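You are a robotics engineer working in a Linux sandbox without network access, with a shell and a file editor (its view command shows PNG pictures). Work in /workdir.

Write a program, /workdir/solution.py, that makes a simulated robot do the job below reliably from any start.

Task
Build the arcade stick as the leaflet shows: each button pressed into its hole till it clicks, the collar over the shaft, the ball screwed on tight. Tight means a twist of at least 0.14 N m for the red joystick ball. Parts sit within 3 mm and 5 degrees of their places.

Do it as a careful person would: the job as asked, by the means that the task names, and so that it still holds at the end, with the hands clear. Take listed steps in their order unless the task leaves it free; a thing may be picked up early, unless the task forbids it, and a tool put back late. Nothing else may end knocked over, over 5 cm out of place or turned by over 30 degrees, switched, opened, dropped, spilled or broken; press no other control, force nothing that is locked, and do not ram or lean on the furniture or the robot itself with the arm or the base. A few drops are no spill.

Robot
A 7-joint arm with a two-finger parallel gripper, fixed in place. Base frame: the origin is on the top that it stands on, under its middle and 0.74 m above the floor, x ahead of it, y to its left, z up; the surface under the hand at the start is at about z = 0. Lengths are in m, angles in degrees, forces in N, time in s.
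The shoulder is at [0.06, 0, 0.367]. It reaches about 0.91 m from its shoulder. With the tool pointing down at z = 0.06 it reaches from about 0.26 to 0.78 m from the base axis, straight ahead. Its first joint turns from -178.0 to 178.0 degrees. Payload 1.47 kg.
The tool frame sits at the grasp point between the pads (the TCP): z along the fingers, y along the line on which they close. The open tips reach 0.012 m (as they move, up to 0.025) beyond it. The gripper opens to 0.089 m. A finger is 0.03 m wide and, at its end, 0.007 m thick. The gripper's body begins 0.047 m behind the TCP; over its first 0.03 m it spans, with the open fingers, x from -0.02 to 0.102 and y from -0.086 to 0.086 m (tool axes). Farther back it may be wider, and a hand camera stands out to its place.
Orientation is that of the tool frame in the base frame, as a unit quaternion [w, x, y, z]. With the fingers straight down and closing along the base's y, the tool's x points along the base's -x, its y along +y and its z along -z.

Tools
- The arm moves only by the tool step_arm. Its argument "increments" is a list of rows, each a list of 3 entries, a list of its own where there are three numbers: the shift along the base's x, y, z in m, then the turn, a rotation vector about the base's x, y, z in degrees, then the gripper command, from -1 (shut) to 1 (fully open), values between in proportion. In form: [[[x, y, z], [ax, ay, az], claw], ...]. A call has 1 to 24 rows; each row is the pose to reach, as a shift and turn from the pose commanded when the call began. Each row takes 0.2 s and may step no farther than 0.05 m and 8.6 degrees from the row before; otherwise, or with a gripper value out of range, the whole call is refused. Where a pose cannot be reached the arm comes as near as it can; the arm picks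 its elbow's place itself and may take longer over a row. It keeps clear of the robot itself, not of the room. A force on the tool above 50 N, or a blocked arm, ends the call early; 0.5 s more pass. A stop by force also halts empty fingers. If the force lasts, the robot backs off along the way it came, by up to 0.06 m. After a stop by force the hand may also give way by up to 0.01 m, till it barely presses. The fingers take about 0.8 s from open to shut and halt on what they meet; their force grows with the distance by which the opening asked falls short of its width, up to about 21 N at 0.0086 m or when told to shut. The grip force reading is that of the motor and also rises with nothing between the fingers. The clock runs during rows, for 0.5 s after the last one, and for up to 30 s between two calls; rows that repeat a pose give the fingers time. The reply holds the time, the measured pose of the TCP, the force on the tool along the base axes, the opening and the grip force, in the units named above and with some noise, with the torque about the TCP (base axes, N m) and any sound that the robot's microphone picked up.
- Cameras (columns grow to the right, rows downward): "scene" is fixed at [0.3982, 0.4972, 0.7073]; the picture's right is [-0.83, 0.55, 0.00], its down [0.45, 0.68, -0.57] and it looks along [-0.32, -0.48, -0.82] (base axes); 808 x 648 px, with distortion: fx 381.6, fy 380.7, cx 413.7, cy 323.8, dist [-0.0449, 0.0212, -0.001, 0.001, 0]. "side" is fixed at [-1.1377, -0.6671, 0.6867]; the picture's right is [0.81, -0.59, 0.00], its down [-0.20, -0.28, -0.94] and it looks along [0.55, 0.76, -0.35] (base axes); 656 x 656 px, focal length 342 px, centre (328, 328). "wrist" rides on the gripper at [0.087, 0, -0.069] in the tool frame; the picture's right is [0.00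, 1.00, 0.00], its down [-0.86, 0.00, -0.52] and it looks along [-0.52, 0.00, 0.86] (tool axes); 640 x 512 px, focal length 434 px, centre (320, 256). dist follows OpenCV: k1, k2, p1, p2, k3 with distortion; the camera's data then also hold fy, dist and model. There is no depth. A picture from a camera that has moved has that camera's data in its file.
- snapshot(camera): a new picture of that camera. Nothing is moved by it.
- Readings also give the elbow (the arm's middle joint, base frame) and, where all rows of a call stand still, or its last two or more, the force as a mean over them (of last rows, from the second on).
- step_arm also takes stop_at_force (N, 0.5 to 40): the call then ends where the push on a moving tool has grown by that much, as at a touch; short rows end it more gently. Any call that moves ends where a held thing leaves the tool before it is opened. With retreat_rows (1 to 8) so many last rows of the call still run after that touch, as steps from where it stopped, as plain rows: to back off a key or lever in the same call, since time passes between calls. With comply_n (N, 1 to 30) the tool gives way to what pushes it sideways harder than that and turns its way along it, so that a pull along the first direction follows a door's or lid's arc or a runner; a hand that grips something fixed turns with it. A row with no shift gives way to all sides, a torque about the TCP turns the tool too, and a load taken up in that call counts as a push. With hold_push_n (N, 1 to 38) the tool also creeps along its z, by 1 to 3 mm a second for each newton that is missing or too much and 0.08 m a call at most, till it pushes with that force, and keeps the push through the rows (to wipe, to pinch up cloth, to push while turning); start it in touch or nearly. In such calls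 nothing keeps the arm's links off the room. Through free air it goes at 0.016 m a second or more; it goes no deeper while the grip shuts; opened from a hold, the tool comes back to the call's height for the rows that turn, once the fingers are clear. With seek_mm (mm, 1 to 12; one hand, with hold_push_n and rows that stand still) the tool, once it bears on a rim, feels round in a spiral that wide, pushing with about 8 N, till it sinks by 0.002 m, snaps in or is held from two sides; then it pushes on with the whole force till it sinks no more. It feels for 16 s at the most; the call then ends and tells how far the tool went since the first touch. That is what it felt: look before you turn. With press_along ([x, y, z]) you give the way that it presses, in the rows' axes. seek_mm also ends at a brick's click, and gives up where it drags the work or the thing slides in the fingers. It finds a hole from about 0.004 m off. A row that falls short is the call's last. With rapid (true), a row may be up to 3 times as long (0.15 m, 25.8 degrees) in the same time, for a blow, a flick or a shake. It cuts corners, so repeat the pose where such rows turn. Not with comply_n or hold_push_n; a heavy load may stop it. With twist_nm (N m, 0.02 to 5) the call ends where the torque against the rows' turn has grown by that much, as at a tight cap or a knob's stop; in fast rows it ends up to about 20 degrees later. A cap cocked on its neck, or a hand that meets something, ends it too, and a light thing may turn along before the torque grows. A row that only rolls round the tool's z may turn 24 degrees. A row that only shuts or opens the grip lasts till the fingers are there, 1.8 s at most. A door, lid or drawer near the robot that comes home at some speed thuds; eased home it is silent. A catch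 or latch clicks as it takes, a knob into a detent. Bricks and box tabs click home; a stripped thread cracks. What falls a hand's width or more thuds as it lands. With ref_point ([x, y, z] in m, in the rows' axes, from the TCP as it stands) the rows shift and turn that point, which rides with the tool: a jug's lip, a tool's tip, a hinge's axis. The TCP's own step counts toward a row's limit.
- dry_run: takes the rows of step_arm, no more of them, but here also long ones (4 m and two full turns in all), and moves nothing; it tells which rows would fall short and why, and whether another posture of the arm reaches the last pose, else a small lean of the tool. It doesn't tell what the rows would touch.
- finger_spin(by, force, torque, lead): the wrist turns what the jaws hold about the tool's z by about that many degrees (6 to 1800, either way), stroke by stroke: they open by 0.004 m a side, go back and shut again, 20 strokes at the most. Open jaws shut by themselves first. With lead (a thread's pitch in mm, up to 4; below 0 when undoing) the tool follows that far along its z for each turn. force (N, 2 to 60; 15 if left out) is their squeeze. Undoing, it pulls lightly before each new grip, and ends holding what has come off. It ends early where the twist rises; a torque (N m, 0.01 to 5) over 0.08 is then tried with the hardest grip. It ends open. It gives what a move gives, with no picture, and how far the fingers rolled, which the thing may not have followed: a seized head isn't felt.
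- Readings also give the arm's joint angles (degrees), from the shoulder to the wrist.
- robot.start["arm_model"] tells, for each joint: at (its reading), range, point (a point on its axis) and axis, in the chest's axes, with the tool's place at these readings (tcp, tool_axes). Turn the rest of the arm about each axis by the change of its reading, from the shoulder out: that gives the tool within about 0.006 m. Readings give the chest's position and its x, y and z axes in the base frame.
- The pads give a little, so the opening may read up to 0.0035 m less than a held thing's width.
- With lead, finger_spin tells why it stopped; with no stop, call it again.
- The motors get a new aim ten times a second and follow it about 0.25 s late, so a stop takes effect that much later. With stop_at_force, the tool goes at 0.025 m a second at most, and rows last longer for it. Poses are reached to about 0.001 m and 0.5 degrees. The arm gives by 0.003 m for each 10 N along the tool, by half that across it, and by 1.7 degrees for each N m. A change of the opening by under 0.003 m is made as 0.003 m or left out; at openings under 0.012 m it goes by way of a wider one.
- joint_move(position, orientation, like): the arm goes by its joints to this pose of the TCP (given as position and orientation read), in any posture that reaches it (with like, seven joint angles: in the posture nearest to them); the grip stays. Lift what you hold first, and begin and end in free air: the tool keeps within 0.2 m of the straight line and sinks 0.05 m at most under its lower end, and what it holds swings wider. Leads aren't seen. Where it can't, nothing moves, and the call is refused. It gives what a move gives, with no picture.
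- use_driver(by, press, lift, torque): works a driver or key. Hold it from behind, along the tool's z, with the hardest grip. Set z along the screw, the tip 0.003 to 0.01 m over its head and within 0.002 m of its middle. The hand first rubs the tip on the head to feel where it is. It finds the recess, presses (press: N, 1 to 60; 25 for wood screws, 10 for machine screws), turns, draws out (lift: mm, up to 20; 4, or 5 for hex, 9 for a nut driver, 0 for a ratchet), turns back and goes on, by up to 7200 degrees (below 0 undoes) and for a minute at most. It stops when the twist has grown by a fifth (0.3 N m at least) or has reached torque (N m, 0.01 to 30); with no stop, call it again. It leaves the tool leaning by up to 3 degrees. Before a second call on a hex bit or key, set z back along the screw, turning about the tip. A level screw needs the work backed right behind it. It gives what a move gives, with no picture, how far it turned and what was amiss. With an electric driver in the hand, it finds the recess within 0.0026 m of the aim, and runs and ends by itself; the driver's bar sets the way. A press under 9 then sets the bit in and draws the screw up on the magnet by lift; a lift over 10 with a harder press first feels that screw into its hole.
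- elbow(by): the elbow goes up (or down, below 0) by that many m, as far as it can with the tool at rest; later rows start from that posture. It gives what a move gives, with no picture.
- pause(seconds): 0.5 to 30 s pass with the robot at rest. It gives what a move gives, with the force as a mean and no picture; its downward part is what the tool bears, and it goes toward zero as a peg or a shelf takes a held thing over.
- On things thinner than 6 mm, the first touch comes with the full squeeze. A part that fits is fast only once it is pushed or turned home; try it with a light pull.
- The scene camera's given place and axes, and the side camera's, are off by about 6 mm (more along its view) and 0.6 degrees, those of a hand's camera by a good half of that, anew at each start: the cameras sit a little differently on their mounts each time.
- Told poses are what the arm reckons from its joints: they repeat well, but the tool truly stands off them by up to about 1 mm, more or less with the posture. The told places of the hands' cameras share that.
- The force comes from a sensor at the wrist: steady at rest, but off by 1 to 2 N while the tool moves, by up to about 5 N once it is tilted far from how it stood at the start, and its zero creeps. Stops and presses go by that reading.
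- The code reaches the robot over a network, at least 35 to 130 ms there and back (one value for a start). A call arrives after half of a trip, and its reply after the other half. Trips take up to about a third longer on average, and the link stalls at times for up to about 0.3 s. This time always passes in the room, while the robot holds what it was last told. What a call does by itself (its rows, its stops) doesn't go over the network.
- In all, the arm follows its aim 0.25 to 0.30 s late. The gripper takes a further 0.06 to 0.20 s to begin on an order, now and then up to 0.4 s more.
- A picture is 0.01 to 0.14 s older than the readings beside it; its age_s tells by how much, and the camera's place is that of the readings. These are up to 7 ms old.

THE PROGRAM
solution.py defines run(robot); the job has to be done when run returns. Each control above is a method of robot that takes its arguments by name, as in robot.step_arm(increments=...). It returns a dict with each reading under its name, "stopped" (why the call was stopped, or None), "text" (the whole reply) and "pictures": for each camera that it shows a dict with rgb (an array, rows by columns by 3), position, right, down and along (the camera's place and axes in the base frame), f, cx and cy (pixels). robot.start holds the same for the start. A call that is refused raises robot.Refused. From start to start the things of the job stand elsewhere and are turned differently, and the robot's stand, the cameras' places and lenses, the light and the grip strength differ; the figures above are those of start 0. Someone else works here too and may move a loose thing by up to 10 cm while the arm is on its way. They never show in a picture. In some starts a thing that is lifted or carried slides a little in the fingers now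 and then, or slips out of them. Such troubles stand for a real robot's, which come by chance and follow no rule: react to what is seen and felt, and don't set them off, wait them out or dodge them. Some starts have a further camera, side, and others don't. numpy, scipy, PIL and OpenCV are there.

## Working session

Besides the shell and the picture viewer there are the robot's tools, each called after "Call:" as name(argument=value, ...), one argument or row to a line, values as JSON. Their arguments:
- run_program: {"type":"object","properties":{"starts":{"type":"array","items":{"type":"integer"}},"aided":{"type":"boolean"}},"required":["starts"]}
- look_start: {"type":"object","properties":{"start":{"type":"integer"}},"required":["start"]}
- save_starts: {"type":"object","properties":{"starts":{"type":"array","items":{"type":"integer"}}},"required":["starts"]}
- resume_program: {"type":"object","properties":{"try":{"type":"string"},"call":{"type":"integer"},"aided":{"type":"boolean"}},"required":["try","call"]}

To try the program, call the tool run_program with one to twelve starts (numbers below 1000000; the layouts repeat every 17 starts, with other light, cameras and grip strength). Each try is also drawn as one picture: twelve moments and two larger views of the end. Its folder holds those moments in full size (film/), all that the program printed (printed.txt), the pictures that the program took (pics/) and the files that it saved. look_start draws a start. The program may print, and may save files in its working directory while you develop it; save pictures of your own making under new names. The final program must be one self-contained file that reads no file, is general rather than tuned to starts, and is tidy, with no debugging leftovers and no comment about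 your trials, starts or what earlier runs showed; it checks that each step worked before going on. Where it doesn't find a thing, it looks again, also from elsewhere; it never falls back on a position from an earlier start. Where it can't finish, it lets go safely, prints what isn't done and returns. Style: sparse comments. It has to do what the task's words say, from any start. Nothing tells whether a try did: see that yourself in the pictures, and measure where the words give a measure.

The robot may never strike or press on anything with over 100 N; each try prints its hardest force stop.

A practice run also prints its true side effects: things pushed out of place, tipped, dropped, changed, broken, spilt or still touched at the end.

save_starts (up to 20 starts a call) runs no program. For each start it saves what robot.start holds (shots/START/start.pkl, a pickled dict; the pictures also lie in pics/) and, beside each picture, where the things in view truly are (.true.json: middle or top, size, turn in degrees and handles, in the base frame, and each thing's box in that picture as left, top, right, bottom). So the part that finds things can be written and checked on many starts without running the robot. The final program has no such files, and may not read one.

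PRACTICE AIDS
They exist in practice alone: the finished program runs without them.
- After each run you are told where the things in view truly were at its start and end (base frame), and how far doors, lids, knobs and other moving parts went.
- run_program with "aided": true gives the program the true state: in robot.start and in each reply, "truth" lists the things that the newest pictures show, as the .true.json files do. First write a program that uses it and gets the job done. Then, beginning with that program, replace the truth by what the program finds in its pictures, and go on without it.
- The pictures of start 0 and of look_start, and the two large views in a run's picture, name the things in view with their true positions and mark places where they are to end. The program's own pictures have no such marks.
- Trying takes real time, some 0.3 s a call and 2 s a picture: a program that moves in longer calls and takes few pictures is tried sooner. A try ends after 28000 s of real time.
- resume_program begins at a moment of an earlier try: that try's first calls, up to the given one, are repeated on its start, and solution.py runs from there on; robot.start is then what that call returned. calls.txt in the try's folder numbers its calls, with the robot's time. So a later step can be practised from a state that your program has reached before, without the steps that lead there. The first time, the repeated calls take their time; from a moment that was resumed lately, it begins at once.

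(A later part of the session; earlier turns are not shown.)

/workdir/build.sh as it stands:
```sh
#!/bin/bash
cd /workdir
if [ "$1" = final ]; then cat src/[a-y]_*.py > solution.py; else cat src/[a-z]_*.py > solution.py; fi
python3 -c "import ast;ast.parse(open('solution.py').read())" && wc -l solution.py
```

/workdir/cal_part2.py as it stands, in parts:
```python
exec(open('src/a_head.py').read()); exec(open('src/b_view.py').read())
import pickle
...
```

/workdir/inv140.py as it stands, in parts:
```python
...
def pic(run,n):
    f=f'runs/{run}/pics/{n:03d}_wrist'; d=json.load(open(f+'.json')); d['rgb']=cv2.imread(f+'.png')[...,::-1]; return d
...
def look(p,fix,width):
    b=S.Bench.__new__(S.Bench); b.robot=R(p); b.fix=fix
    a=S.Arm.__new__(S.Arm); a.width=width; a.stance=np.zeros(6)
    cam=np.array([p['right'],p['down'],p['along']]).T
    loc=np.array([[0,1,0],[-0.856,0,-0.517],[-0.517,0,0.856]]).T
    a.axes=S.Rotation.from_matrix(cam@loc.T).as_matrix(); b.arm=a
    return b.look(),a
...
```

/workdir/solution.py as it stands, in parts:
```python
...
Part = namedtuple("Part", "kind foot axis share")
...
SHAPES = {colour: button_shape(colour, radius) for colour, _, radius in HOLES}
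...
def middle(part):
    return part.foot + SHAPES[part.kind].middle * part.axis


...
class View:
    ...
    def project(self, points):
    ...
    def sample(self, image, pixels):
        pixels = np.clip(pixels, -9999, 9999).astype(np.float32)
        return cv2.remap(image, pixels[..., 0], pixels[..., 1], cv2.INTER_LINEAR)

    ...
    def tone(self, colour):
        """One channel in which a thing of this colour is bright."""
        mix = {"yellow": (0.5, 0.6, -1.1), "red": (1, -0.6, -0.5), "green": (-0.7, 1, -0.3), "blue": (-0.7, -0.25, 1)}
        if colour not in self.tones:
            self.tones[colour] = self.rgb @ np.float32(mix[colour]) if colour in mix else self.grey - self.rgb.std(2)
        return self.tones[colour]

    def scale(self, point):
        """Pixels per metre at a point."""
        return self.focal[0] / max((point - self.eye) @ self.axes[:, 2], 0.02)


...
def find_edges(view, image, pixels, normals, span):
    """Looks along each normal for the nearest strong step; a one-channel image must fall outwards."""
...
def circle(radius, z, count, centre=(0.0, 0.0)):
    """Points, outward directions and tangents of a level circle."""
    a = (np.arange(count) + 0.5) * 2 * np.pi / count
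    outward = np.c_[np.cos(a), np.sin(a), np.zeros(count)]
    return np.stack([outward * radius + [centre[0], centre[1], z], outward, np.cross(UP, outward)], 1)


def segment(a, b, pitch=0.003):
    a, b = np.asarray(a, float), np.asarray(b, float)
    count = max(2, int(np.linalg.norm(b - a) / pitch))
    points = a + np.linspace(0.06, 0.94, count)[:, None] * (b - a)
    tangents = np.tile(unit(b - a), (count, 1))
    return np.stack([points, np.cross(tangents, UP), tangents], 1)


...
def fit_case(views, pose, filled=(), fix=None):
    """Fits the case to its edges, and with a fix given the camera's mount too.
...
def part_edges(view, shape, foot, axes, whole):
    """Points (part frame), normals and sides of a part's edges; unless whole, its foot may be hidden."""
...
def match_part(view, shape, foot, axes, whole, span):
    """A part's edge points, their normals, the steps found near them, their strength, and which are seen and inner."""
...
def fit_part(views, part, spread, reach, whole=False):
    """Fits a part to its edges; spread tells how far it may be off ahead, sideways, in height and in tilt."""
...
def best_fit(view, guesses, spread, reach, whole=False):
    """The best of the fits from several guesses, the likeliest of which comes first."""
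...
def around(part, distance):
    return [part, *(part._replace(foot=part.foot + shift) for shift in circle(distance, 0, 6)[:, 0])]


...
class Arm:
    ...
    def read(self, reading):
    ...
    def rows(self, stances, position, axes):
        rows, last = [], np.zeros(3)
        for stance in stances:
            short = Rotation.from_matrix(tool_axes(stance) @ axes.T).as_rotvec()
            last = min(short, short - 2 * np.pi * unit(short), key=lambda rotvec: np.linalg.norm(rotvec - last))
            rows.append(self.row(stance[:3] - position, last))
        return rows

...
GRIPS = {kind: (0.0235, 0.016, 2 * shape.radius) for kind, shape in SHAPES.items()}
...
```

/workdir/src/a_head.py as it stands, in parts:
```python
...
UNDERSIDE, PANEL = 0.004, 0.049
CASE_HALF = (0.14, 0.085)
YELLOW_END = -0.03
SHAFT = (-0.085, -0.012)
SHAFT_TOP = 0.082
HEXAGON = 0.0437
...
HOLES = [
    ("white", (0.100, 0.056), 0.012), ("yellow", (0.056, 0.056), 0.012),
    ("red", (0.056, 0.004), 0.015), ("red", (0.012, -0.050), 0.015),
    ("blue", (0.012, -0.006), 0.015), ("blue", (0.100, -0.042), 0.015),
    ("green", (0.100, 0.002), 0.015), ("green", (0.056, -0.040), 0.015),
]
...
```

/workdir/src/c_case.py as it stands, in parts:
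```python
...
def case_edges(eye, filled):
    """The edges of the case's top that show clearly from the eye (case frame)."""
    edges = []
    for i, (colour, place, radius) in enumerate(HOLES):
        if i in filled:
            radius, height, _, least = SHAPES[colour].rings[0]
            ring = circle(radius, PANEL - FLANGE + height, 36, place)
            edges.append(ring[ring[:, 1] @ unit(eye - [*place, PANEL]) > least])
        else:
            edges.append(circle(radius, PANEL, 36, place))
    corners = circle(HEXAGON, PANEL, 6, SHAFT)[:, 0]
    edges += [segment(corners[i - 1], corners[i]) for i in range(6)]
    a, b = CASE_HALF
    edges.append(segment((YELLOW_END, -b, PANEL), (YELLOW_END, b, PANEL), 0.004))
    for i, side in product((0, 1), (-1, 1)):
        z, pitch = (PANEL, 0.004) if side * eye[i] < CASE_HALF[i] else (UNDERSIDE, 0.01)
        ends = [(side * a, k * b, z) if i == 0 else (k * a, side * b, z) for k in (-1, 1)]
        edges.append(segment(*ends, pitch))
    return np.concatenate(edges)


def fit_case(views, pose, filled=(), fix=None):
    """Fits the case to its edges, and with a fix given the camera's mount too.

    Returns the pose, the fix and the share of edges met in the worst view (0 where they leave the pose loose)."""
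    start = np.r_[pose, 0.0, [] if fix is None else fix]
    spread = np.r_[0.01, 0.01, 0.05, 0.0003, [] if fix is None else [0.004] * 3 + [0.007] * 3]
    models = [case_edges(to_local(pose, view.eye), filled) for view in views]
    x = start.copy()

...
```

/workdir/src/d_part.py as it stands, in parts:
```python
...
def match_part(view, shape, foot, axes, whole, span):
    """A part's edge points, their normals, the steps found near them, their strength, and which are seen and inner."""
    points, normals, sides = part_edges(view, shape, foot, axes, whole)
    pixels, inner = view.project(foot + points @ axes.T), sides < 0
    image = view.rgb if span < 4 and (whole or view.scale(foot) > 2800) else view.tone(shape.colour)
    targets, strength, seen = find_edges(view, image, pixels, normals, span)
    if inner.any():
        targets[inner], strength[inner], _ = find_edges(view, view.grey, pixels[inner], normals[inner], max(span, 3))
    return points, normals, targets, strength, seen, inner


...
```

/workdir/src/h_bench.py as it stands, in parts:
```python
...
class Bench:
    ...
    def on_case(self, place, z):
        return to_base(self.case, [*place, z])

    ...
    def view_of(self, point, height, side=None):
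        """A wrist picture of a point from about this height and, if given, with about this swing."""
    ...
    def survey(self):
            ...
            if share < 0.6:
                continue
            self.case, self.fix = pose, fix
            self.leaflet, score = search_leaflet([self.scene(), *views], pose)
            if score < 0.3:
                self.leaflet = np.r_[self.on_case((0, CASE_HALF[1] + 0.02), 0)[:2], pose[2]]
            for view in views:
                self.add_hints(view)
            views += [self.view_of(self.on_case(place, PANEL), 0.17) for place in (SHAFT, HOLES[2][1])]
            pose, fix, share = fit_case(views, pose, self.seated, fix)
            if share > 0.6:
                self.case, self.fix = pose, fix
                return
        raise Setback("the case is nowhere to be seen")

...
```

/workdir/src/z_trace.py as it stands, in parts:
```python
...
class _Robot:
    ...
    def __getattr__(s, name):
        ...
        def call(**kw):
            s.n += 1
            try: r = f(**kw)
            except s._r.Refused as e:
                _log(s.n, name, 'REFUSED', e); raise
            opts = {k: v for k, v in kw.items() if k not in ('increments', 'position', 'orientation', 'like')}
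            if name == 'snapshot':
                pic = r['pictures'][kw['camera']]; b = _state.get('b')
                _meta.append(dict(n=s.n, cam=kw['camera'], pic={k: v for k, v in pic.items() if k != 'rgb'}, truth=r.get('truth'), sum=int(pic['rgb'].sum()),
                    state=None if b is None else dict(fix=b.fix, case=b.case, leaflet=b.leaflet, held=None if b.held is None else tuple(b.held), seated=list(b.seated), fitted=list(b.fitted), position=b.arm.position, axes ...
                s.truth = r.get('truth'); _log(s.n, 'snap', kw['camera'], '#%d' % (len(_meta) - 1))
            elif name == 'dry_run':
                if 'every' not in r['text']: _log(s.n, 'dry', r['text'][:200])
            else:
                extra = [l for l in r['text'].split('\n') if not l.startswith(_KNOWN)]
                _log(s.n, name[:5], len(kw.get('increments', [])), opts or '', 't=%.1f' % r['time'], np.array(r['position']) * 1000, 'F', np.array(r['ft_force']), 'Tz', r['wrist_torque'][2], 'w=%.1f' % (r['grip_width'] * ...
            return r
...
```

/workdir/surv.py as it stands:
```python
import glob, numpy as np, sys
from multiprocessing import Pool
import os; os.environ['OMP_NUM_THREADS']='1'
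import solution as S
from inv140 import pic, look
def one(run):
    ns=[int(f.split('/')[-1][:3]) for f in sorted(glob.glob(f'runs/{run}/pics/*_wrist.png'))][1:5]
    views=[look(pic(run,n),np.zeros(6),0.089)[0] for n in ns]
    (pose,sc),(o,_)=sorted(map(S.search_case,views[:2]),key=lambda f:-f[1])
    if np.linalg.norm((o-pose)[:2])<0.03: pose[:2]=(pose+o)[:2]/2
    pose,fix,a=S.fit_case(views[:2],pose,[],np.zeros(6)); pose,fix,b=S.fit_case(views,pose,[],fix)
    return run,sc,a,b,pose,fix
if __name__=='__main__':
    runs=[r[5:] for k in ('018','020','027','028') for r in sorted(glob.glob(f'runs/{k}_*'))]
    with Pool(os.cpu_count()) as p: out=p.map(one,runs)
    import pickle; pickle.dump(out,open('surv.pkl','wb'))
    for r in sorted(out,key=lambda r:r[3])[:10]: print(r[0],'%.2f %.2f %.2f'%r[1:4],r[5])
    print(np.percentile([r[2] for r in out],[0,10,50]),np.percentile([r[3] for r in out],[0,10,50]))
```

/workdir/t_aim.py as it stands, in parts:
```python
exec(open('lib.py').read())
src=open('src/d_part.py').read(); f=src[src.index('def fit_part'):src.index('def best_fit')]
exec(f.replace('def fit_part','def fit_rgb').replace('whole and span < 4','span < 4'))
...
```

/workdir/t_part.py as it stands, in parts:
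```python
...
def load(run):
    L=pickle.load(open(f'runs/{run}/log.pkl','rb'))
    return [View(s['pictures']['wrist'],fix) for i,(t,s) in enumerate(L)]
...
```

```bash
cd /workdir && python3 - <<'E'
p='src/c_case.py'; s=open(p).read()
old=s[s.index("    a, b = CASE_HALF\n    edges.append(segment((YELLOW_END"):s.index("def fit_case")]
new='''    a, b = CASE_HALF
    rim = [segment((YELLOW_END, -b, PANEL), (YELLOW_END, b, PANEL), 0.004)]
    for i, side in product((0, 1), (-1, 1)):
        z, pitch = (PANEL, 0.004) if side * eye[i] < CASE_HALF[i] else (UNDERSIDE, 0.01)
        ends = [(side * a, k * b, z) if i == 0 else (k * a, side * b, z) for k in (-1, 1)]
        rim.append(segment(*ends, pitch))
    rim = np.concatenate(rim)
    yellow = (rim[:, 0, 0] <= YELLOW_END) & (rim[:, 0, 2] > UNDERSIDE)
    rim[yellow, 0] = np.clip(rim[yellow, 0], *YELLOW_PLATE)
    return np.concatenate([*edges, rim])


'''
open(p,'w').write(s.replace(old,new))
p='src/a_head.py'; s=open(p).read()
s=s.replace("YELLOW_END = -0.03\n","YELLOW_END = -0.03\nYELLOW_PLATE = (-0.1396, -0.0846, 0.0), (-0.0304, 0.0846, 0.0484)\n")
open(p,'w').write(s)
E
cp surv.pkl surv_old.pkl; cp solution.py solution_028.py; ./build.sh final; python3 surv.py; python3 inv140.py; grep -h -A3 "snap wrist" runs/020_start113/trace.txt | sed -n 14,40p | cut -c1-140
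```

```text
1495 solution.py
020_start112 1.13 1.00 0.59 [-0.0007  0.0026 -0.0036  0.0084 -0.0006  0.0047]
028_start146 1.14 1.00 0.82 [ 0.0027  0.0024  0.0035 -0.003   0.0007 -0.003 ]
027_start135 1.16 1.00 0.86 [ 0.0018  0.0008 -0.0015  0.0022  0.0044 -0.0015]
018_start108 1.08 0.98 0.86 [-0.0026  0.0003 -0.0082  0.0006  0.0017  0.0093]
027_start127 1.16 0.99 0.86 [-0.0019  0.0032  0.0071  0.003   0.0024 -0.0036]
028_start140 1.16 0.92 0.86 [ 0.0064 -0.0034 -0.0012 -0.0028 -0.011   0.0053]
018_start104 1.07 0.94 0.87 [-0.0016  0.001  -0.006  -0.0043  0.0001 -0.0058]
028_start139 1.16 0.93 0.88 [-0.0029  0.0005  0.0042 -0.0068 -0.0063  0.0049]
028_start138 1.12 0.95 0.88 [-0.0005 -0.0006  0.0007 -0.0053 -0.0018  0.0032]
027_start132 1.15 0.99 0.89 [ 0.0036 -0.0018  0.0042 -0.006   0.0041  0.0094]
[0.9165 0.9602 0.9936] [0.5884 0.8582 0.9469]
[6, 9, 14, 17] [ 0.2826  0.2098 -1.8409] [ 0.0064 -0.0034 -0.0012 -0.0028 -0.011   0.0053] 0.8588850174216028
176 [ 0.283   0.2134 -1.8393] 0.6298701298701299 0.6298701298701299
179 [ 0.2828  0.2124 -1.8394] 0.7353760445682451 0.7353760445682451
184 [ 0.2833  0.2116 -1.8402] 0.8103448275862069 0.8103448275862069
187 [ 0.2837  0.2107 -1.8398] 0.963076923076923 0.963076923076923
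>> pick white
>> find white
--
18 snap wrist #6
>> scan
      fit_part white [ 128.9 -320.5    5.5] [-0. -0.] 1.00 (0.006, 0.006, 0.003, 0)
      fit_part yellow [ 137.8 -371.8    5.1] [-0.  0.] 1.00 (0.006, 0.006, 0.003, 0)
--
21 snap wrist #7
      fit_part white [ 128.8 -320.8    5.2] [-0. -0.] 1.00 (0.004, 0.004, 0.002, 0)
      fit_part white [ 128.7 -320.8    5. ] [-0. -0.] 1.00 (0.004, 0.004, 0, 0)
22 step_ 2  t=28.9 [ 129.6 -321.5   86.5] F [-0.1  0.1 -0.2] Tz 0.01 w=44.5 J [-55, 9, -19, 157, 13, 13, -49]  
--
24 snap wrist #8
      fit_part white [ 128.7 -320.3    5.3] [0. 0.] 0.93 (0.004, 0.004, 0.002, 0)
      fit_part white [ 128.5 -320.1    5. ] [0. 0.] 0.93 (0.004, 0.004, 0, 0)
25 step_ 2  t=32.6 [ 129.4 -320.7   43.8] F [-0.1  0.  -0.3] Tz 0.01 w=44.5 J [-65, 20, -6, 155, 24, 5, -58]  
--
30 snap wrist #9
>> see_held
      fit_part white [ 321.7 -338.3   94.5] [-0.3 -0.4] 0.99 (0.0002, 0.001, 0.003, 0.003)
      held [ 0.1  0.  38.9] [0.1 0. ]
--
32 snap wrist #10
>> see_held
      fit_part white [ 321.6 -339.6   53.3] [0.  0.3] 0.99 (0.0002, 0.001, 0.003, 0.003)
      held [ 0.2 -0.  39.2] [-0. -0.]
```

```bash
cd /workdir && cat > surv6.py <<'E'
import os; os.environ['OMP_NUM_THREADS']='1'
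import glob, numpy as np, pickle
from multiprocessing import Pool
import solution as S
from inv140 import pic, look
np.set_printoptions(precision=2,suppress=True,linewidth=200)
def one(r):
    run=r[0]; rng=np.random.default_rng(int(run[-3:]))
    ns=[int(f.split('/')[-1][:3]) for f in sorted(glob.glob(f'runs/{run}/pics/*_wrist.png'))][1:5]
    views=[look(pic(run,n),np.zeros(6),0.089)[0] for n in ns]
    pose,fix,_=S.fit_case(views[:2],r[4],[],np.zeros(6)); out=[]
    for d in (0.002,0.004,0.01,0.044,0.08):
        a=rng.uniform(0,6.3); sh=d*np.array([np.cos(a),np.sin(a),0])
        for v in views[2:]: v.told=v.told+sh
        p,f,s=S.fit_case(views,pose,[],fix); out.append((s,1e3*np.linalg.norm((f-r[5])[:3])))
        for v in views[2:]: v.told=v.told-sh
    return out
if __name__=='__main__':
    with Pool(os.cpu_count()) as p: a=np.array(p.map(one,pickle.load(open('surv.pkl','rb'))))
    print('share pct 50/90/100 by shift 2,4,10,44,80 mm\n',np.percentile(a[...,0],[50,90,100],axis=0),'\nfix change mm',np.median(a[...,1],axis=0))
E
python3 surv6.py
for r in runs/018_* runs/020_*; do python3 - $r <<'E'
import sys,re,numpy as np
h=np.array([[float(x) for x in m.split()] for m in re.findall(r'held \[([^]]*)\]',open(sys.argv[1]+'/trace.txt').read())])
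print(sys.argv[1][-3:],np.median(h[:,:2],0).round(1),end='; ')
E
done
```

```text
share pct 50/90/100 by shift 2,4,10,44,80 mm
 [[0.71 0.48 0.21 0.02 0.03]
 [0.81 0.58 0.32 0.11 0.08]
 [0.87 0.61 0.41 0.2  0.16]] 
fix change mm [ 4.17  8.42 20.02 11.98  1.97]
100 [ 0.1 -0.1]; 101 [0.1 0.2]; 102 [0.  0.2]; 103 [0.  0.1]; 104 [0.2 0.3]; 105 [0.2 0.4]; 106 [ 0.  -0.1]; 107 [0.1 0.3]; 108 [-0.2  0.3]; 109 [ 0.2 -0.9]; 110 [0.5 0.2]; 111 [-0.3 -0.4]; 112 [ 0.1 -0. ]; 113 [0.3 0. ]; 114 [0. 0.]; 115 [ 0.2 -0.1]; 116 [ 0.2 -0.2]; 117 [ 0.2 -0.4]; 118 [0.1 0.6]; 119 [0.2 0.4]; 120 [-0.1  0.5]; 121 [0.2 0.3]; 122 [ 0.2 -0.2]; 123 [0.  0.1]; 
```

```bash
cd /workdir && python3 - <<'E'
import re,glob,collections,numpy as np
D=collections.defaultdict(list)
for r in sorted(glob.glob('runs/018_*')+glob.glob('runs/020_*')):
    L=open(r+'/trace.txt').read().split('snap wrist')
    for blk in L:
        m=re.findall(r'fit_part (\w+) \[[^]]*\] \[[^]]*\] ([\d.]+) \(0.004, 0.004, 0.002, 0\)',blk)
        if m:
            close='approach' in blk.split('fit_part')[-1] or 'hover' in blk
            D[m[0][0],close].append((max(float(x[1]) for x in m),r[-3:]))
for k in sorted(D): print(k,len(D[k]),sorted(D[k])[:6],np.median([x[0] for x in D[k]]))
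E
cat > inv138.py <<'E'
import numpy as np, cv2, pickle
import solution as S
from inv140 import pic, look
np.set_printoptions(precision=4,suppress=True)
out={r[0]:r for r in pickle.load(open('surv.pkl','rb'))}
run='028_start138'; fix=out[run][5]; ims=[]
part=S.Part('white',np.array([0.32,-0.281,0.005]),S.UP,1)
for n in (28,31,48,51,54,57):
    try: v,a=look(pic(run,n),fix,0.0445)
    except FileNotFoundError: continue
    p=S.best_fit(v,S.around(part,0.004),(0.004,0.004,0.002,0),0.003); print(n,p)
    pts,nn,t,st,seen,inner=S.match_part(v,S.SHAPES['white'],p.foot,np.eye(3),False,2)
    im=(255*(v.rgb/255)**0.6).astype(np.uint8)[...,::-1].copy(); c=v.project(S.middle(p)).astype(int); o=np.maximum(c-90,0)
    im=cv2.resize(im[o[1]:o[1]+180,o[0]:o[0]+180],None,fx=3,fy=3,interpolation=cv2.INTER_CUBIC)
    for q,s,k in zip(v.project(p.foot+pts),st,seen):
        if k: cv2.circle(im,tuple(((q-o+0.5)*3).astype(int).tolist()),2,(0,255,0) if s>5 else (0,0,255),-1)
    ims.append(cv2.resize(im,(540,540)))
cv2.imwrite('v/i138.jpg',np.hstack(ims[:3]))
E
ls runs/028_start138/pics/*.png | sed -n 10,20p | sed 's/.*\///' | tr '\n' ' '; python3 inv138.py
```

```text
('ball', False) 25 [(1.0, '100'), (1.0, '101'), (1.0, '101'), (1.0, '102'), (1.0, '103'), (1.0, '104')] 1.0
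('ball', True) 25 [(0.88, '110'), (0.92, '105'), (0.93, '116'), (0.95, '103'), (0.95, '107'), (0.95, '109')] 0.98
('blue', False) 51 [(0.89, '105'), (0.96, '104'), (0.98, '113'), (1.0, '100'), (1.0, '100'), (1.0, '101')] 1.0
('blue', True) 51 [(0.86, '103'), (0.86, '104'), (0.88, '100'), (0.88, '104'), (0.91, '100'), (0.91, '117')] 0.98
('collar', False) 25 [(0.99, '102'), (0.99, '103'), (0.99, '107'), (0.99, '109'), (0.99, '110'), (0.99, '117')] 1.0
('collar', True) 25 [(0.78, '116'), (0.81, '110'), (0.83, '122'), (0.85, '103'), (0.86, '100'), (0.88, '119')] 0.92
('green', False) 48 [(1.0, '100'), (1.0, '100'), (1.0, '101'), (1.0, '101'), (1.0, '102'), (1.0, '102')] 1.0
('green', True) 50 [(0.77, '104'), (0.79, '104'), (0.88, '102'), (0.89, '101'), (0.89, '121'), (0.9, '112')] 0.965
('red', False) 49 [(0.96, '104'), (0.96, '104'), (0.96, '104'), (1.0, '100'), (1.0, '100'), (1.0, '101')] 1.0
('red', True) 49 [(0.89, '104'), (0.89, '110'), (0.89, '123'), (0.92, '116'), (0.93, '108'), (0.93, '115')] 0.98
('white', False) 25 [(0.98, '100'), (0.98, '106'), (0.98, '111'), (0.98, '119'), (0.98, '123'), (1.0, '101')] 1.0
('white', True) 25 [(0.49, '104'), (0.8, '104'), (0.84, '116'), (0.86, '101'), (0.86, '111'), (0.89, '100')] 0.93
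('yellow', False) 24 [(1.0, '100'), (1.0, '101'), (1.0, '102'), (1.0, '103'), (1.0, '104'), (1.0, '105')] 1.0
('yellow', True) 24 [(0.95, '100'), (0.95, '104'), (0.95, '108'), (0.95, '122'), (0.95, '123'), (0.96, '103')] 0.98
021_wrist.png 028_wrist.png 031_wrist.png 036_wrist.png 040_wrist.png 041_wrist.png 044_wrist.png 048_wrist.png 054_wrist.png 057_wrist.png 061_wrist.png 28 Part(kind='white', foot=array([ 0.3187, -0.2805,  0.0063]), axis=array([ 0., -0.,  1.]), share=1.0)
31 Part(kind='white', foot=array([ 0.3196, -0.2808,  0.005 ]), axis=array([-0., -0.,  1.]), share=0.7192982456140351)
48 Part(kind='white', foot=array([ 0.3189, -0.281 ,  0.006 ]), axis=array([-0., -0.,  1.]), share=0.8596491228070176)
54 Part(kind='white', foot=array([ 0.32 , -0.281,  0.005]), axis=array([0., 0., 1.]), share=0.0)
57 Part(kind='white', foot=array([ 0.32 , -0.281,  0.005]), axis=array([0., 0., 1.]), share=0.0)
```

View /workdir/v/i138.jpg

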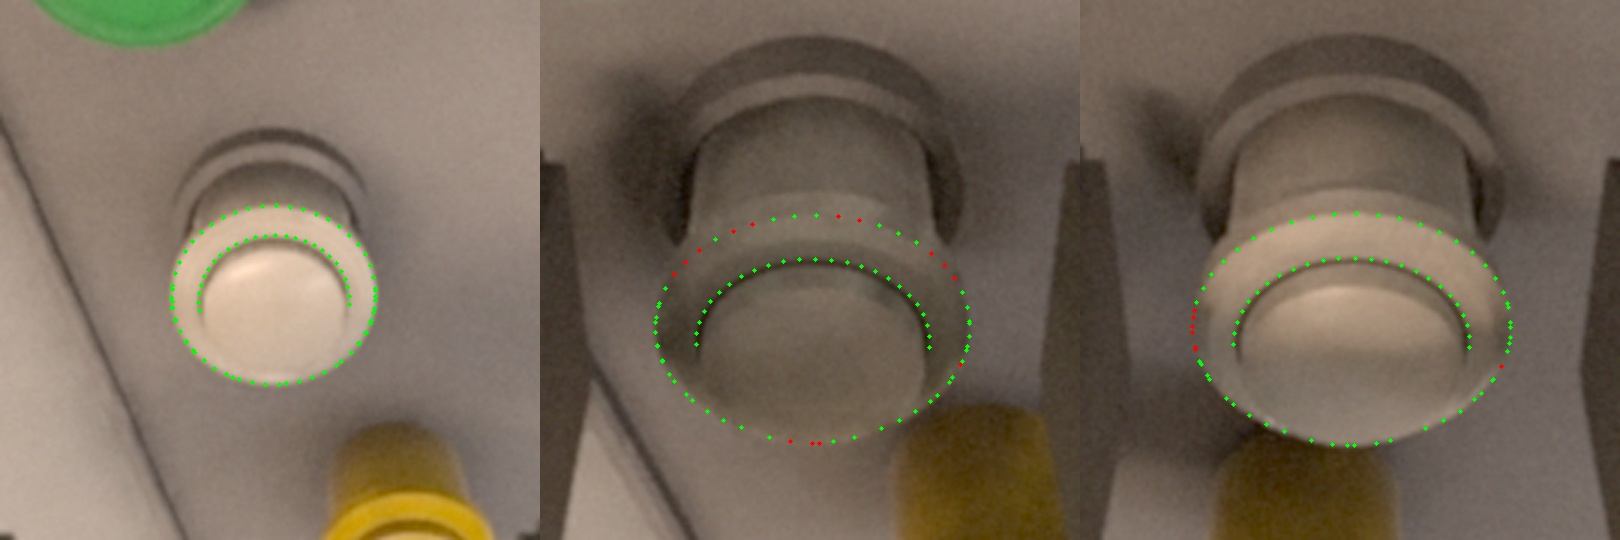

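```bash
cd /workdir && grep -n -B3 -A12 "0.49 (0.004" runs/018_start104/trace.txt | grep -v step_ | cut -c1-110 | head -14; cat > inv138b.py <<'E'
import os; os.environ['OMP_NUM_THREADS']='1'
import numpy as np, cv2, pickle, glob, re
from multiprocessing import Pool
import solution as S
from inv140 import pic, look
np.set_printoptions(precision=2,suppress=True,linewidth=200)
out={r[0]:r for r in pickle.load(open('surv.pkl','rb'))}
orig=S.match_part
def variant(limit):
    def match_part(view, shape, foot, axes, whole, span):
        points, normals, sides = S.part_edges(view, shape, foot, axes, whole)
        pixels, inner = view.project(foot + points @ axes.T), sides < 0
        image = view.rgb if span < limit and (whole or view.scale(foot) > 2800) else view.tone(shape.colour)
        targets, strength, seen = S.find_edges(view, image, pixels, normals, span)
        if inner.any():
            targets[inner], strength[inner], _ = S.find_edges(view, view.grey, pixels[inner], normals[inner], max(span, 3))
        return points, normals, targets, strength, seen, inner
    return match_part
def one(run):
    fix=out[run][5]
    ns=[int(f.split('/')[-1][:3]) for f in sorted(glob.glob(f'runs/{run}/pics/*_wrist.png'))][1:14]
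    for a,b in zip(ns,ns[1:]):
        v,arm=look(pic(run,b),fix,0.0445)
        if arm.position[2]<0.05: break
    v0,_=look(pic(run,a),fix,0.0445)
    S.match_part=orig
    g=S.Part('white',np.r_[(arm.position+0.016*arm.axes[:,2])[:2],0.005],S.UP,1)
    g=S.best_fit(v0,S.around(g,0.004),(0.004,0.004,0,0),0.003)
    res=[]
    for lim,dist,reach in ((4,0.004,0.003),(99,0.004,0.003),(4,0.0012,0.0008),(4,0.0015,0.0013)):
        S.match_part=variant(lim)
        p=S.best_fit(v,S.around(g,dist),(0.004,0.004,0.002,0),reach); res+=[p.share,1e3*np.linalg.norm((p.foot-g.foot)[:2])]
    return run,g.share,np.array(res)
if __name__=='__main__':
    with Pool(os.cpu_count()) as p: R=p.map(one,list(out))
    for r in sorted(R,key=lambda r:r[2][::2].min())[:12]: print(r[0],'%.2f'%r[1],r[2])
    print(np.median([r[2] for r in R],0))
E
python3 inv138b.py
```

```text
48-26 snap wrist #8
49:      fit_part white [ 316.5 -279.8    7.6] [-0. -0.] 0.49 (0.004, 0.004, 0.002, 0)
50-      fit_part white [ 314.5 -278.7   10.3] [-0. -0.] 0.42 (0.004, 0.004, 0.002, 0)
51-!! pick the white part isn't where it was
52->> recover white False
54->> inspect
55->> approach 0.19
57-      stance [ 320.  -281.4  190. ] [-150.    0.    0.] r=0.383 best cost 0.04 room 0.148
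58-30 snap wrist #9
59->> scan
60-      fit_part white [ 319.4 -281.2    7.3] [0. 0.] 1.00 (0.006, 0.006, 0.003, 0)
61-      fit_part yellow [ 373.2 -275.5    3.2] [-0. -0.] 1.00 (0.006, 0.006, 0.003, 0)
027_start131 1.00 [0.08 3.68 0.08 3.68 0.   0.73 0.   2.1 ]
028_start138 0.98 [0.44 6.56 0.72 0.24 0.72 0.23 0.72 0.23]
018_start104 0.98 [0.51 4.04 0.68 0.61 0.68 0.62 0.68 0.63]
027_start128 1.00 [0.75 1.25 0.75 1.25 0.75 1.25 0.75 1.25]
028_start140 1.00 [0.8  1.9  0.8  1.89 0.8  1.89 0.8  1.89]
028_start136 1.00 [0.82 1.13 0.82 1.13 0.82 1.13 0.82 1.13]
020_start116 1.00 [0.84 0.66 0.84 0.66 0.84 0.66 0.84 0.66]
027_start135 1.00 [0.84 0.12 0.86 0.14 0.84 0.14 0.84 0.13]
018_start101 1.00 [0.86 0.3  0.86 0.31 0.86 0.31 0.86 0.3 ]
027_start130 0.97 [0.86 0.57 0.86 0.57 0.86 0.57 0.86 0.58]
018_start111 1.00 [0.86 0.37 0.86 0.37 0.86 0.37 0.86 0.37]
028_start146 1.00 [0.88 0.31 0.88 0.31 0.88 0.32 0.88 0.31]
[0.91 0.42 0.91 0.4  0.91 0.4  0.91 0.4 ]
```

```bash
cd /workdir && cat > inv138c.py <<'E'
import os; os.environ['OMP_NUM_THREADS']='1'
import numpy as np, glob, json, collections
from multiprocessing import Pool
import solution as S
from inv140 import pic, look
from inv138b import variant, orig, out
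def one(run):
    fix=out[run][5]; rows=[]
    ns=[int(f.split('/')[-1][:3]) for f in sorted(glob.glob(f'runs/{run}/pics/*_wrist.png'))][1:]
    for a,b in zip(ns,ns[1:]):
        if json.load(open(f'runs/{run}/pics/{b:03d}_wrist.json'))['position'][2]>0.125: continue
        v,arm=look(pic(run,b),fix,0.05)
        if arm.position[2]>0.05: continue
        v0,_=look(pic(run,a),fix,0.05); S.match_part=orig
        foot=np.r_[(arm.position+0.016*arm.axes[:,2])[:2],0.005]
        col=v0.sample(v0.rgb,v0.project(foot+[[[0.006,0,0.02]]]))
        g=max((S.fit_part([v0],S.Part(k,foot,S.UP,1),(0.004,0.004,0,0),0.003) for k in S.SHAPES),key=lambda p:p.share+0.02*(p.kind=='red'))
        if g.share<0.9: continue
        v,arm=look(pic(run,b),fix,S.GRIPS[g.kind][2]+0.016); res=[]
        for lim in (4,99):
            S.match_part=variant(lim); res.append(S.best_fit(v,S.around(g,0.004),(0.004,0.004,0.002,0),0.003))
        rows.append((g.kind,run,b,res[0].share,res[1].share,1e3*np.linalg.norm(res[0].foot-res[1].foot)))
    return rows
if __name__=='__main__':
    with Pool(os.cpu_count()) as p: R=sum(p.map(one,list(out)),[])
    for k in S.SHAPES:
        a=np.array([r[3:] for r in R if r[0]==k]); print(k,len(a),'lowest old',np.sort(a[:,0])[:3].round(2),'new',np.sort(a[:,1])[:3].round(2))
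    for r in R:
        if r[5]>0.3: print(r[:3],np.round(r[3:],2))
E
time python3 inv138c.py
```

```text
white 48 lowest old [0.08 0.75 0.8 ] new [0.08 0.75 0.8 ]
yellow 51 lowest old [0.68 0.74 0.86] new [0.68 0.74 0.86]
red 90 lowest old [0.8  0.89 0.89] new [0.8  0.88 0.89]
blue 95 lowest old [0.86 0.86 0.88] new [0.86 0.86 0.88]
green 96 lowest old [0.73 0.77 0.78] new [0.73 0.75 0.75]
collar 49 lowest old [0.76 0.77 0.81] new [0.76 0.77 0.81]
ball 43 lowest old [0.85 0.88 0.9 ] new [0.83 0.88 0.88]
('green', '020_start112', 200) [0.9  0.75 1.67]
('green', '020_start116', 182) [0.97 0.75 1.46]
('green', '020_start121', 185) [0.89 0.77 1.21]
('green', '027_start129', 183) [0.86 0.86 0.6 ]
('green', '028_start138', 197) [0.85 0.78 0.68]
('green', '028_start139', 183) [0.89 0.79 1.27]
real	5m4.657s
user	6m48.543s
sys	0m2.288s
```

```bash
cd /workdir && python3 - <<'E'
p='src/d_part.py'; s=open(p).read()
old='''    image = view.rgb if span < 4 and (whole or view.scale(foot) > 2800) else view.tone(shape.colour)
'''
new='''    # Close by, the hand's shadow can leave a white part darker than its ground.
    any_step = span < 4 if whole else view.scale(foot) > 2800 and (span < 4 or shape.colour == "white")
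    image = view.rgb if any_step else view.tone(shape.colour)
'''
assert old in s; open(p,'w').write(s.replace(old,new))
p='src/h_bench.py'; s=open(p).read()
old='''            views += [self.view_of(self.on_case(place, PANEL), 0.17) for place in (SHAFT, HOLES[2][1])]
            pose, fix, share = fit_case(views, pose, self.seated, fix)
            if share > 0.6:
'''
new='''            for place in (SHAFT, HOLES[2][1]):
                side = np.copysign(np.pi / 2, arm.swing) * (1 if place == SHAFT else -1)
                with suppress(OutOfReach):
                    views.append(self.view_of(self.on_case(place, PANEL), 0.17, side))
            pose, fix, share = fit_case(views, pose, self.seated, fix)
            if share > 0.45:
'''
assert old in s; open(p,'w').write(s.replace(old,new))
E
sed -i "s/'Tz', r\['wrist_torque'\]\[2\]/'Tz', r['wrist_torque'][2]/" src/z_*.py; ./build.sh; awk 'length>120' src/[a-y]*.py; cp -r src src_bak_029
```

```text
1569 solution.py
```

Call:
run_program(
  starts=[104,109,112,138,140,143],
)

```text
start 104: the program ran to its end; ended at 530 s after 249 calls; force stops 0; side effects: none; picture: runs/029_start104/film.png
truly, at the start (base frame, m): arcade stick case middle [0.265, 0.003, 0.041], turned -103.0 degrees; white dust collar middle [0.374, 0.252, 0.013], turned -91.0 degrees; red joystick ball middle [0.375, 0.324, 0.022], turned -91.0 degrees; large red snap-in button middle [0.265, 0.326, 0.02], turned -91.0 degrees; large blue snap-in button middle [0.319, 0.253, 0.02], turned -91.0 degrees; large green snap-in button middle [0.265, -0.209, 0.02], turned -90.0 degrees; large red snap-in button middle [0.264, 0.254, 0.02], turned -91.0 degrees; large blue snap-in button middle [0.32, 0.325, 0.02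], turned -91.0 degrees; large green snap-in button middle [0.265, -0.281, 0.02], turned -90.0 degrees; small yellow snap-in button middle [0.372, -0.275, 0.02], turned 2.0 degrees; small white snap-in button middle [0.32, -0.281, 0.02], turned -90.0 degrees; arcade stick leaflet middle [0.543, -0.022, 0.133], turned -87.0 degrees; button tray middle [0.32, -0.245, 0.006], turned -90.0 degrees; stick parts tray middle [0.319, 0.289, 0.007], turned -91.0 degrees
truly, at the end (base frame, m): arcade stick case middle [0.265, 0.003, 0.041], turned -103.0 degrees; white dust collar middle [0.273, 0.088, 0.057], turned -110.0 degrees; red joystick ball middle [0.273, 0.088, 0.092], turned -85.0 degrees; large red snap-in button middle [0.214, 0.003, 0.042], turned -91.0 degrees; large blue snap-in button middle [0.201, -0.085, 0.042], turned -88.0 degrees; large green snap-in button middle [0.213, -0.042, 0.042], turned -12.0 degrees; large red snap-in button middle [0.256, -0.052, 0.042], turned -161.0 degrees; large blue snap-in button middle [0.257, -0.007, 0.042], turned -147.0 degrees; large green snap-in button middle [0.244, -0.095, 0.042], turned 0.0 degrees; small yellow snap-in button middle [0.307, -0.064, 0.042], turned 24.0 degrees; small white snap-in button middle [0.297, -0.107, 0.042], turned -69.0 degrees; arcade stick leaflet middle [0.543, -0.022, 0.133], turned -87.0 degrees; button tray middle [0.32, -0.245, 0.006], turned -90.0 degrees; stick parts tray middle [0.319, 0.289, 0.007], turned -91.0 degrees
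done
real 680 s, cpu 37 s

start 109: the program ran to its end; ended at 497 s after 265 calls; force stops 0; side effects: none; picture: runs/029_start109/film.png
truly, at the start (base frame, m): arcade stick case middle [0.302, 0.04, 0.041], turned -95.0 degrees; white dust collar middle [0.327, 0.301, 0.013], turned -87.0 degrees; red joystick ball middle [0.324, 0.373, 0.022], turned -87.0 degrees; large red snap-in button middle [0.214, 0.368, 0.02], turned -87.0 degrees; large blue snap-in button middle [0.272, 0.298, 0.02], turned -87.0 degrees; large green snap-in button middle [0.223, -0.183, 0.02], turned -94.0 degrees; large red snap-in button middle [0.217, 0.296, 0.02], turned -87.0 degrees; large blue snap-in button middle [0.269, 0.37, 0.02], turned -87.0 degrees; large green snap-in button middle [0.218, -0.255, 0.02], turned -94.0 degrees; small yellow snap-in button middle [0.278, -0.187, 0.02], turned -94.0 degrees; small white snap-in button middle [0.287, -0.236, 0.02], turned 71.0 degrees; arcade stick leaflet middle [0.517, 0.128, 0.133], turned -91.0 degrees; stick parts tray middle [0.271, 0.334, 0.007], turned -87.0 degrees; yellow filament spool middle [0.53, 0.601, 0.09], turned -105.0 degrees; black filament spool middle [0.53, 0.605, 0.03], turned -65.0 degrees; yellow t-shirt middle [0.249, 0.567, 0.032], its own corners (two of the hem, then the upper outer ends) [[0.245, 0.646, 0.001], [0.253, 0.574, 0.001], [0.151, 0.518, 0.001], [0.326, 0.622, 0.001]], the middle of its top edge [0.227, 0.483, 0.005], 20% lying open
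truly, at the end (base frame, m): arcade stick case middle [0.302, 0.041, 0.041], turned -95.0 degrees; white dust collar middle [0.297, 0.127, 0.057], turned -110.0 degrees; red joystick ball middle [0.297, 0.127, 0.092], turned -87.0 degrees; large red snap-in button middle [0.251, 0.033, 0.042], turned -147.0 degrees; large blue snap-in button middle [0.251, -0.055, 0.042], turned -163.0 degrees; large green snap-in button middle [0.257, -0.012, 0.042], turned -50.0 degrees; large red snap-in button middle [0.301, -0.015, 0.042], turned -161.0 degrees; large blue snap-in button middle [0.295, 0.029, 0.042], turned -143.0 degrees; large green snap-in button middle [0.295, -0.059, 0.042], turned -27.0 degrees; small yellow snap-in button middle [0.353, -0.02, 0.042], turned -56.0 degrees; small white snap-in button middle [0.349, -0.064, 0.042], turned 109.0 degrees; arcade stick leaflet middle [0.517, 0.128, 0.133], turned -91.0 degrees; button tray middle [0.275, -0.223, 0.006], turned -94.0 degrees; stick parts tray middle [0.271, 0.334, 0.007], turned -87.0 degrees
white button: the white part isn't where it was
done
real 693 s, cpu 38 s

start 112: the program ran to its end; ended at 471 s after 247 calls; force stops 0; side effects: none; picture: runs/029_start112/film.png
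truly, at the start (base frame, m): arcade stick case middle [0.338, -0.148, 0.041], turned -137.0 degrees; white dust collar middle [0.547, 0.02, 0.013], turned -141.0 degrees; red joystick ball middle [0.602, 0.066, 0.022], turned -141.0 degrees; large red snap-in button middle [0.532, 0.151, 0.02], turned -141.0 degrees; large blue snap-in button middle [0.512, 0.062, 0.02], turned -141.0 degrees; large green snap-in button middle [0.146, -0.229, 0.02], turned -135.0 degrees; large red snap-in button middle [0.477, 0.105, 0.02], turned -141.0 degrees; large blue snap-in button middle [0.567, 0.108, 0.02], turned -141.0 degrees; large green snap-in button middle [0.095, -0.28, 0.02], turned -135.0 degrees; small yellow snap-in button middle [0.189, -0.297, 0.02], turned -96.0 degrees; small white snap-in button middle [0.17, -0.365, 0.02], turned -58.0 degrees; stick parts tray middle [0.539, 0.085, 0.007], turned -141.0 degrees; arcade stick leaflet middle [0.534, -0.269, 0.133], turned -136.0 degrees; yellow t-shirt middle [0.683, 0.26, 0.032], its own corners (two of the hem, then the upper outer ends) [[0.736, 0.319, 0.001], [0.691, 0.262, 0.001], [0.579, 0.295, 0.001], [0.776, 0.244, 0.001]], the middle of its top edge [0.608, 0.216, 0.005], 20% lying open
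truly, at the end (base frame, m): arcade stick case middle [0.339, -0.148, 0.041], turned -137.0 degrees; white dust collar middle [0.392, -0.081, 0.057], turned -159.0 degrees; red joystick ball middle [0.392, -0.081, 0.092], turned -109.0 degrees; large red snap-in button middle [0.301, -0.189, 0.042], turned 162.0 degrees; large blue snap-in button middle [0.237, -0.186, 0.042], turned 169.0 degrees; large green snap-in button middle [0.27, -0.157, 0.042], turned -104.0 degrees; large red snap-in button middle [0.295, -0.12, 0.042], turned 174.0 degrees; large blue snap-in button middle [0.326, -0.152, 0.042], turned 174.0 degrees; large green snap-in button middle [0.267, -0.218, 0.042], turned -99.0 degrees; small yellow snap-in button middle [0.336, -0.227, 0.042], turned -67.0 degrees; small white snap-in button middle [0.304, -0.257, 0.042], turned -35.0 degrees; arcade stick leaflet middle [0.534, -0.269, 0.133], turned -136.0 degrees; button tray middle [0.159, -0.293, 0.006], turned -135.0 degrees; stick parts tray middle [0.54, 0.086, 0.007], turned -140.0 degrees
done
real 662 s, cpu 34 s

start 138: the program ran to its end; ended at 534 s after 267 calls; force stops 0; side effects: none; picture: runs/029_start138/film.png
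truly, at the start (base frame, m): arcade stick case middle [0.265, 0.003, 0.041], turned -103.0 degrees; white dust collar middle [0.374, 0.252, 0.013], turned -91.0 degrees; red joystick ball middle [0.375, 0.324, 0.022], turned -91.0 degrees; large red snap-in button middle [0.265, 0.326, 0.02], turned -91.0 degrees; large blue snap-in button middle [0.319, 0.253, 0.02], turned -91.0 degrees; large green snap-in button middle [0.265, -0.209, 0.02], turned -90.0 degrees; large red snap-in button middle [0.264, 0.254, 0.02], turned -91.0 degrees; large blue snap-in button middle [0.32, 0.325, 0.02], turned -91.0 degrees; large green snap-in button middle [0.265, -0.281, 0.02], turned -90.0 degrees; small yellow snap-in button middle [0.372, -0.275, 0.02], turned 2.0 degrees; small white snap-in button middle [0.32, -0.281, 0.02], turned -90.0 degrees; arcade stick leaflet middle [0.543, -0.022, 0.133], turned -87.0 degrees; button tray middle [0.32, -0.245, 0.006], turned -90.0 degrees; stick parts tray middle [0.319, 0.289, 0.007], turned -91.0 degrees
truly, at the end (base frame, m): arcade stick case middle [0.265, 0.003, 0.041], turned -103.0 degrees; white dust collar middle [0.272, 0.088, 0.057], turned -110.0 degrees; red joystick ball middle [0.272, 0.088, 0.092], turned -77.0 degrees; large red snap-in button middle [0.213, 0.002, 0.042], turned -92.0 degrees; large blue snap-in button middle [0.201, -0.085, 0.042], turned -88.0 degrees; large green snap-in button middle [0.213, -0.043, 0.042], turned -10.0 degrees; large red snap-in button middle [0.256, -0.053, 0.042], turned -163.0 degrees; large blue snap-in button middle [0.256, -0.008, 0.042], turned -150.0 degrees; large green snap-in button middle [0.244, -0.095, 0.042], turned -1.0 degrees; small yellow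 snap-in button middle [0.306, -0.064, 0.042], turned 25.0 degrees; small white snap-in button middle [0.296, -0.107, 0.042], turned -69.0 degrees; arcade stick leaflet middle [0.543, -0.022, 0.133], turned -87.0 degrees; button tray middle [0.32, -0.245, 0.006], turned -90.0 degrees; stick parts tray middle [0.319, 0.289, 0.007], turned -91.0 degrees
ball: the ball isn't tight
done
real 690 s, cpu 38 s

start 140: the program ran to its end; ended at 535 s after 271 calls; force stops 0; side effects: none; picture: runs/029_start140/film.png
truly, at the start (base frame, m): arcade stick case middle [0.283, 0.212, 0.041], turned -105.0 degrees; white dust collar middle [0.374, 0.472, 0.013], turned -89.0 degrees; red joystick ball middle [0.373, 0.544, 0.022], turned -89.0 degrees; large red snap-in button middle [0.263, 0.543, 0.02], turned -89.0 degrees; large blue snap-in button middle [0.319, 0.472, 0.02], turned -89.0 degrees; large green snap-in button middle [0.27, -0.021, 0.02], turned -80.0 degrees; large red snap-in button middle [0.264, 0.471, 0.02], turned -89.0 degrees; large blue snap-in button middle [0.318, 0.544, 0.02], turned -89.0 degrees; large green snap-in button middle [0.282, -0.092, 0.02], turned -80.0 degrees; small yellow snap-in button middle [0.37, -0.006, 0.02], turned 61.0 degrees; small white snap-in button middle [0.336, -0.083, 0.02], turned -80.0 degrees; arcade stick leaflet middle [0.584, 0.224, 0.133], turned -88.0 degrees; button tray middle [0.33, -0.047, 0.006], turned -80.0 degrees
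truly, at the end (base frame, m): arcade stick case middle [0.283, 0.212, 0.041], turned -105.0 degrees; white dust collar middle [0.294, 0.297, 0.057], turned -93.0 degrees; red joystick ball middle [0.293, 0.297, 0.092], turned -90.0 degrees; large red snap-in button middle [0.232, 0.213, 0.042], turned -119.0 degrees; large blue snap-in button middle [0.216, 0.126, 0.042], turned -138.0 degrees; large green snap-in button middle [0.259, 0.115, 0.042], turned -48.0 degrees; large red snap-in button middle [0.272, 0.157, 0.042], turned -116.0 degrees; large blue snap-in button middle [0.274, 0.202, 0.042], turned -138.0 degrees; large green snap-in button middle [0.23, 0.168, 0.042], turned -9.0 degrees; small yellow snap-in button middle [0.323, 0.143, 0.042], turned 88.0 degrees; small white snap-in button middle [0.311, 0.101, 0.042], turned -45.0 degrees; arcade stick leaflet middle [0.584, 0.224, 0.133], turned -88.0 degrees; button tray middle [0.331, -0.047, 0.006], turned -80.0 degrees; stick parts tray middle [0.32, 0.508, 0.007], turned -90.0 degrees
ball: the ball part isn't where it was
done
real 716 s, cpu 45 s

start 143: the program ran to its end; ended at 498 s after 249 calls; force stops 0; side effects: none; picture: runs/029_start143/film.png
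truly, at the start (base frame, m): arcade stick case middle [0.302, 0.041, 0.041], turned -95.0 degrees; white dust collar middle [0.327, 0.301, 0.013], turned -87.0 degrees; red joystick ball middle [0.324, 0.373, 0.022], turned -87.0 degrees; large red snap-in button middle [0.214, 0.368, 0.02], turned -87.0 degrees; large blue snap-in button middle [0.272, 0.298, 0.02], turned -87.0 degrees; large green snap-in button middle [0.223, -0.183, 0.02], turned -94.0 degrees; large red snap-in button middle [0.217, 0.296, 0.02], turned -87.0 degrees; large blue snap-in button middle [0.269, 0.37, 0.02], turned -87.0 degrees; large green snap-in button middle [0.218, -0.255, 0.02], turned -94.0 degrees; small yellow snap-in button middle [0.278, -0.187, 0.02], turned -94.0 degrees; small white snap-in button middle [0.287, -0.235, 0.02], turned 71.0 degrees; stick parts tray middle [0.27, 0.334, 0.007], turned -87.0 degrees; yellow t-shirt middle [0.249, 0.567, 0.032], its own corners (two of the hem, then the upper outer ends) [[0.244, 0.646, 0.001], [0.253, 0.574, 0.001], [0.151, 0.518, 0.001], [0.326, 0.622, 0.001]], the middle of its top edge [0.227, 0.483, 0.005], 20% lying open; arcade stick leaflet middle [0.517, 0.128, 0.133], turned -91.0 degrees; yellow filament spool middle [0.53, 0.601, 0.09], turned -105.0 degrees
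truly, at the end (base frame, m): arcade stick case middle [0.302, 0.041, 0.041], turned -95.0 degrees; white dust collar middle [0.297, 0.126, 0.057], turned -107.0 degrees; red joystick ball middle [0.297, 0.126, 0.092], turned -64.0 degrees; large red snap-in button middle [0.251, 0.033, 0.042], turned -146.0 degrees; large blue snap-in button middle [0.251, -0.055, 0.042], turned -162.0 degrees; large green snap-in button middle [0.257, -0.012, 0.042], turned -49.0 degrees; large red snap-in button middle [0.301, -0.015, 0.042], turned -162.0 degrees; large blue snap-in button middle [0.295, 0.029, 0.042], turned -145.0 degrees; large green snap-in button middle [0.295, -0.059, 0.042], turned -64.0 degrees; small yellow snap-in button middle [0.353, -0.02, 0.042], turned -62.0 degrees; small white snap-in button middle [0.349, -0.064, 0.042], turned 97.0 degrees; arcade stick leaflet middle [0.517, 0.128, 0.133], turned -91.0 degrees; button tray middle [0.275, -0.223, 0.006], turned -94.0 degrees; stick parts tray middle [0.27, 0.334, 0.007], turned -87.0 degrees
done
real 691 s, cpu 33 s
```

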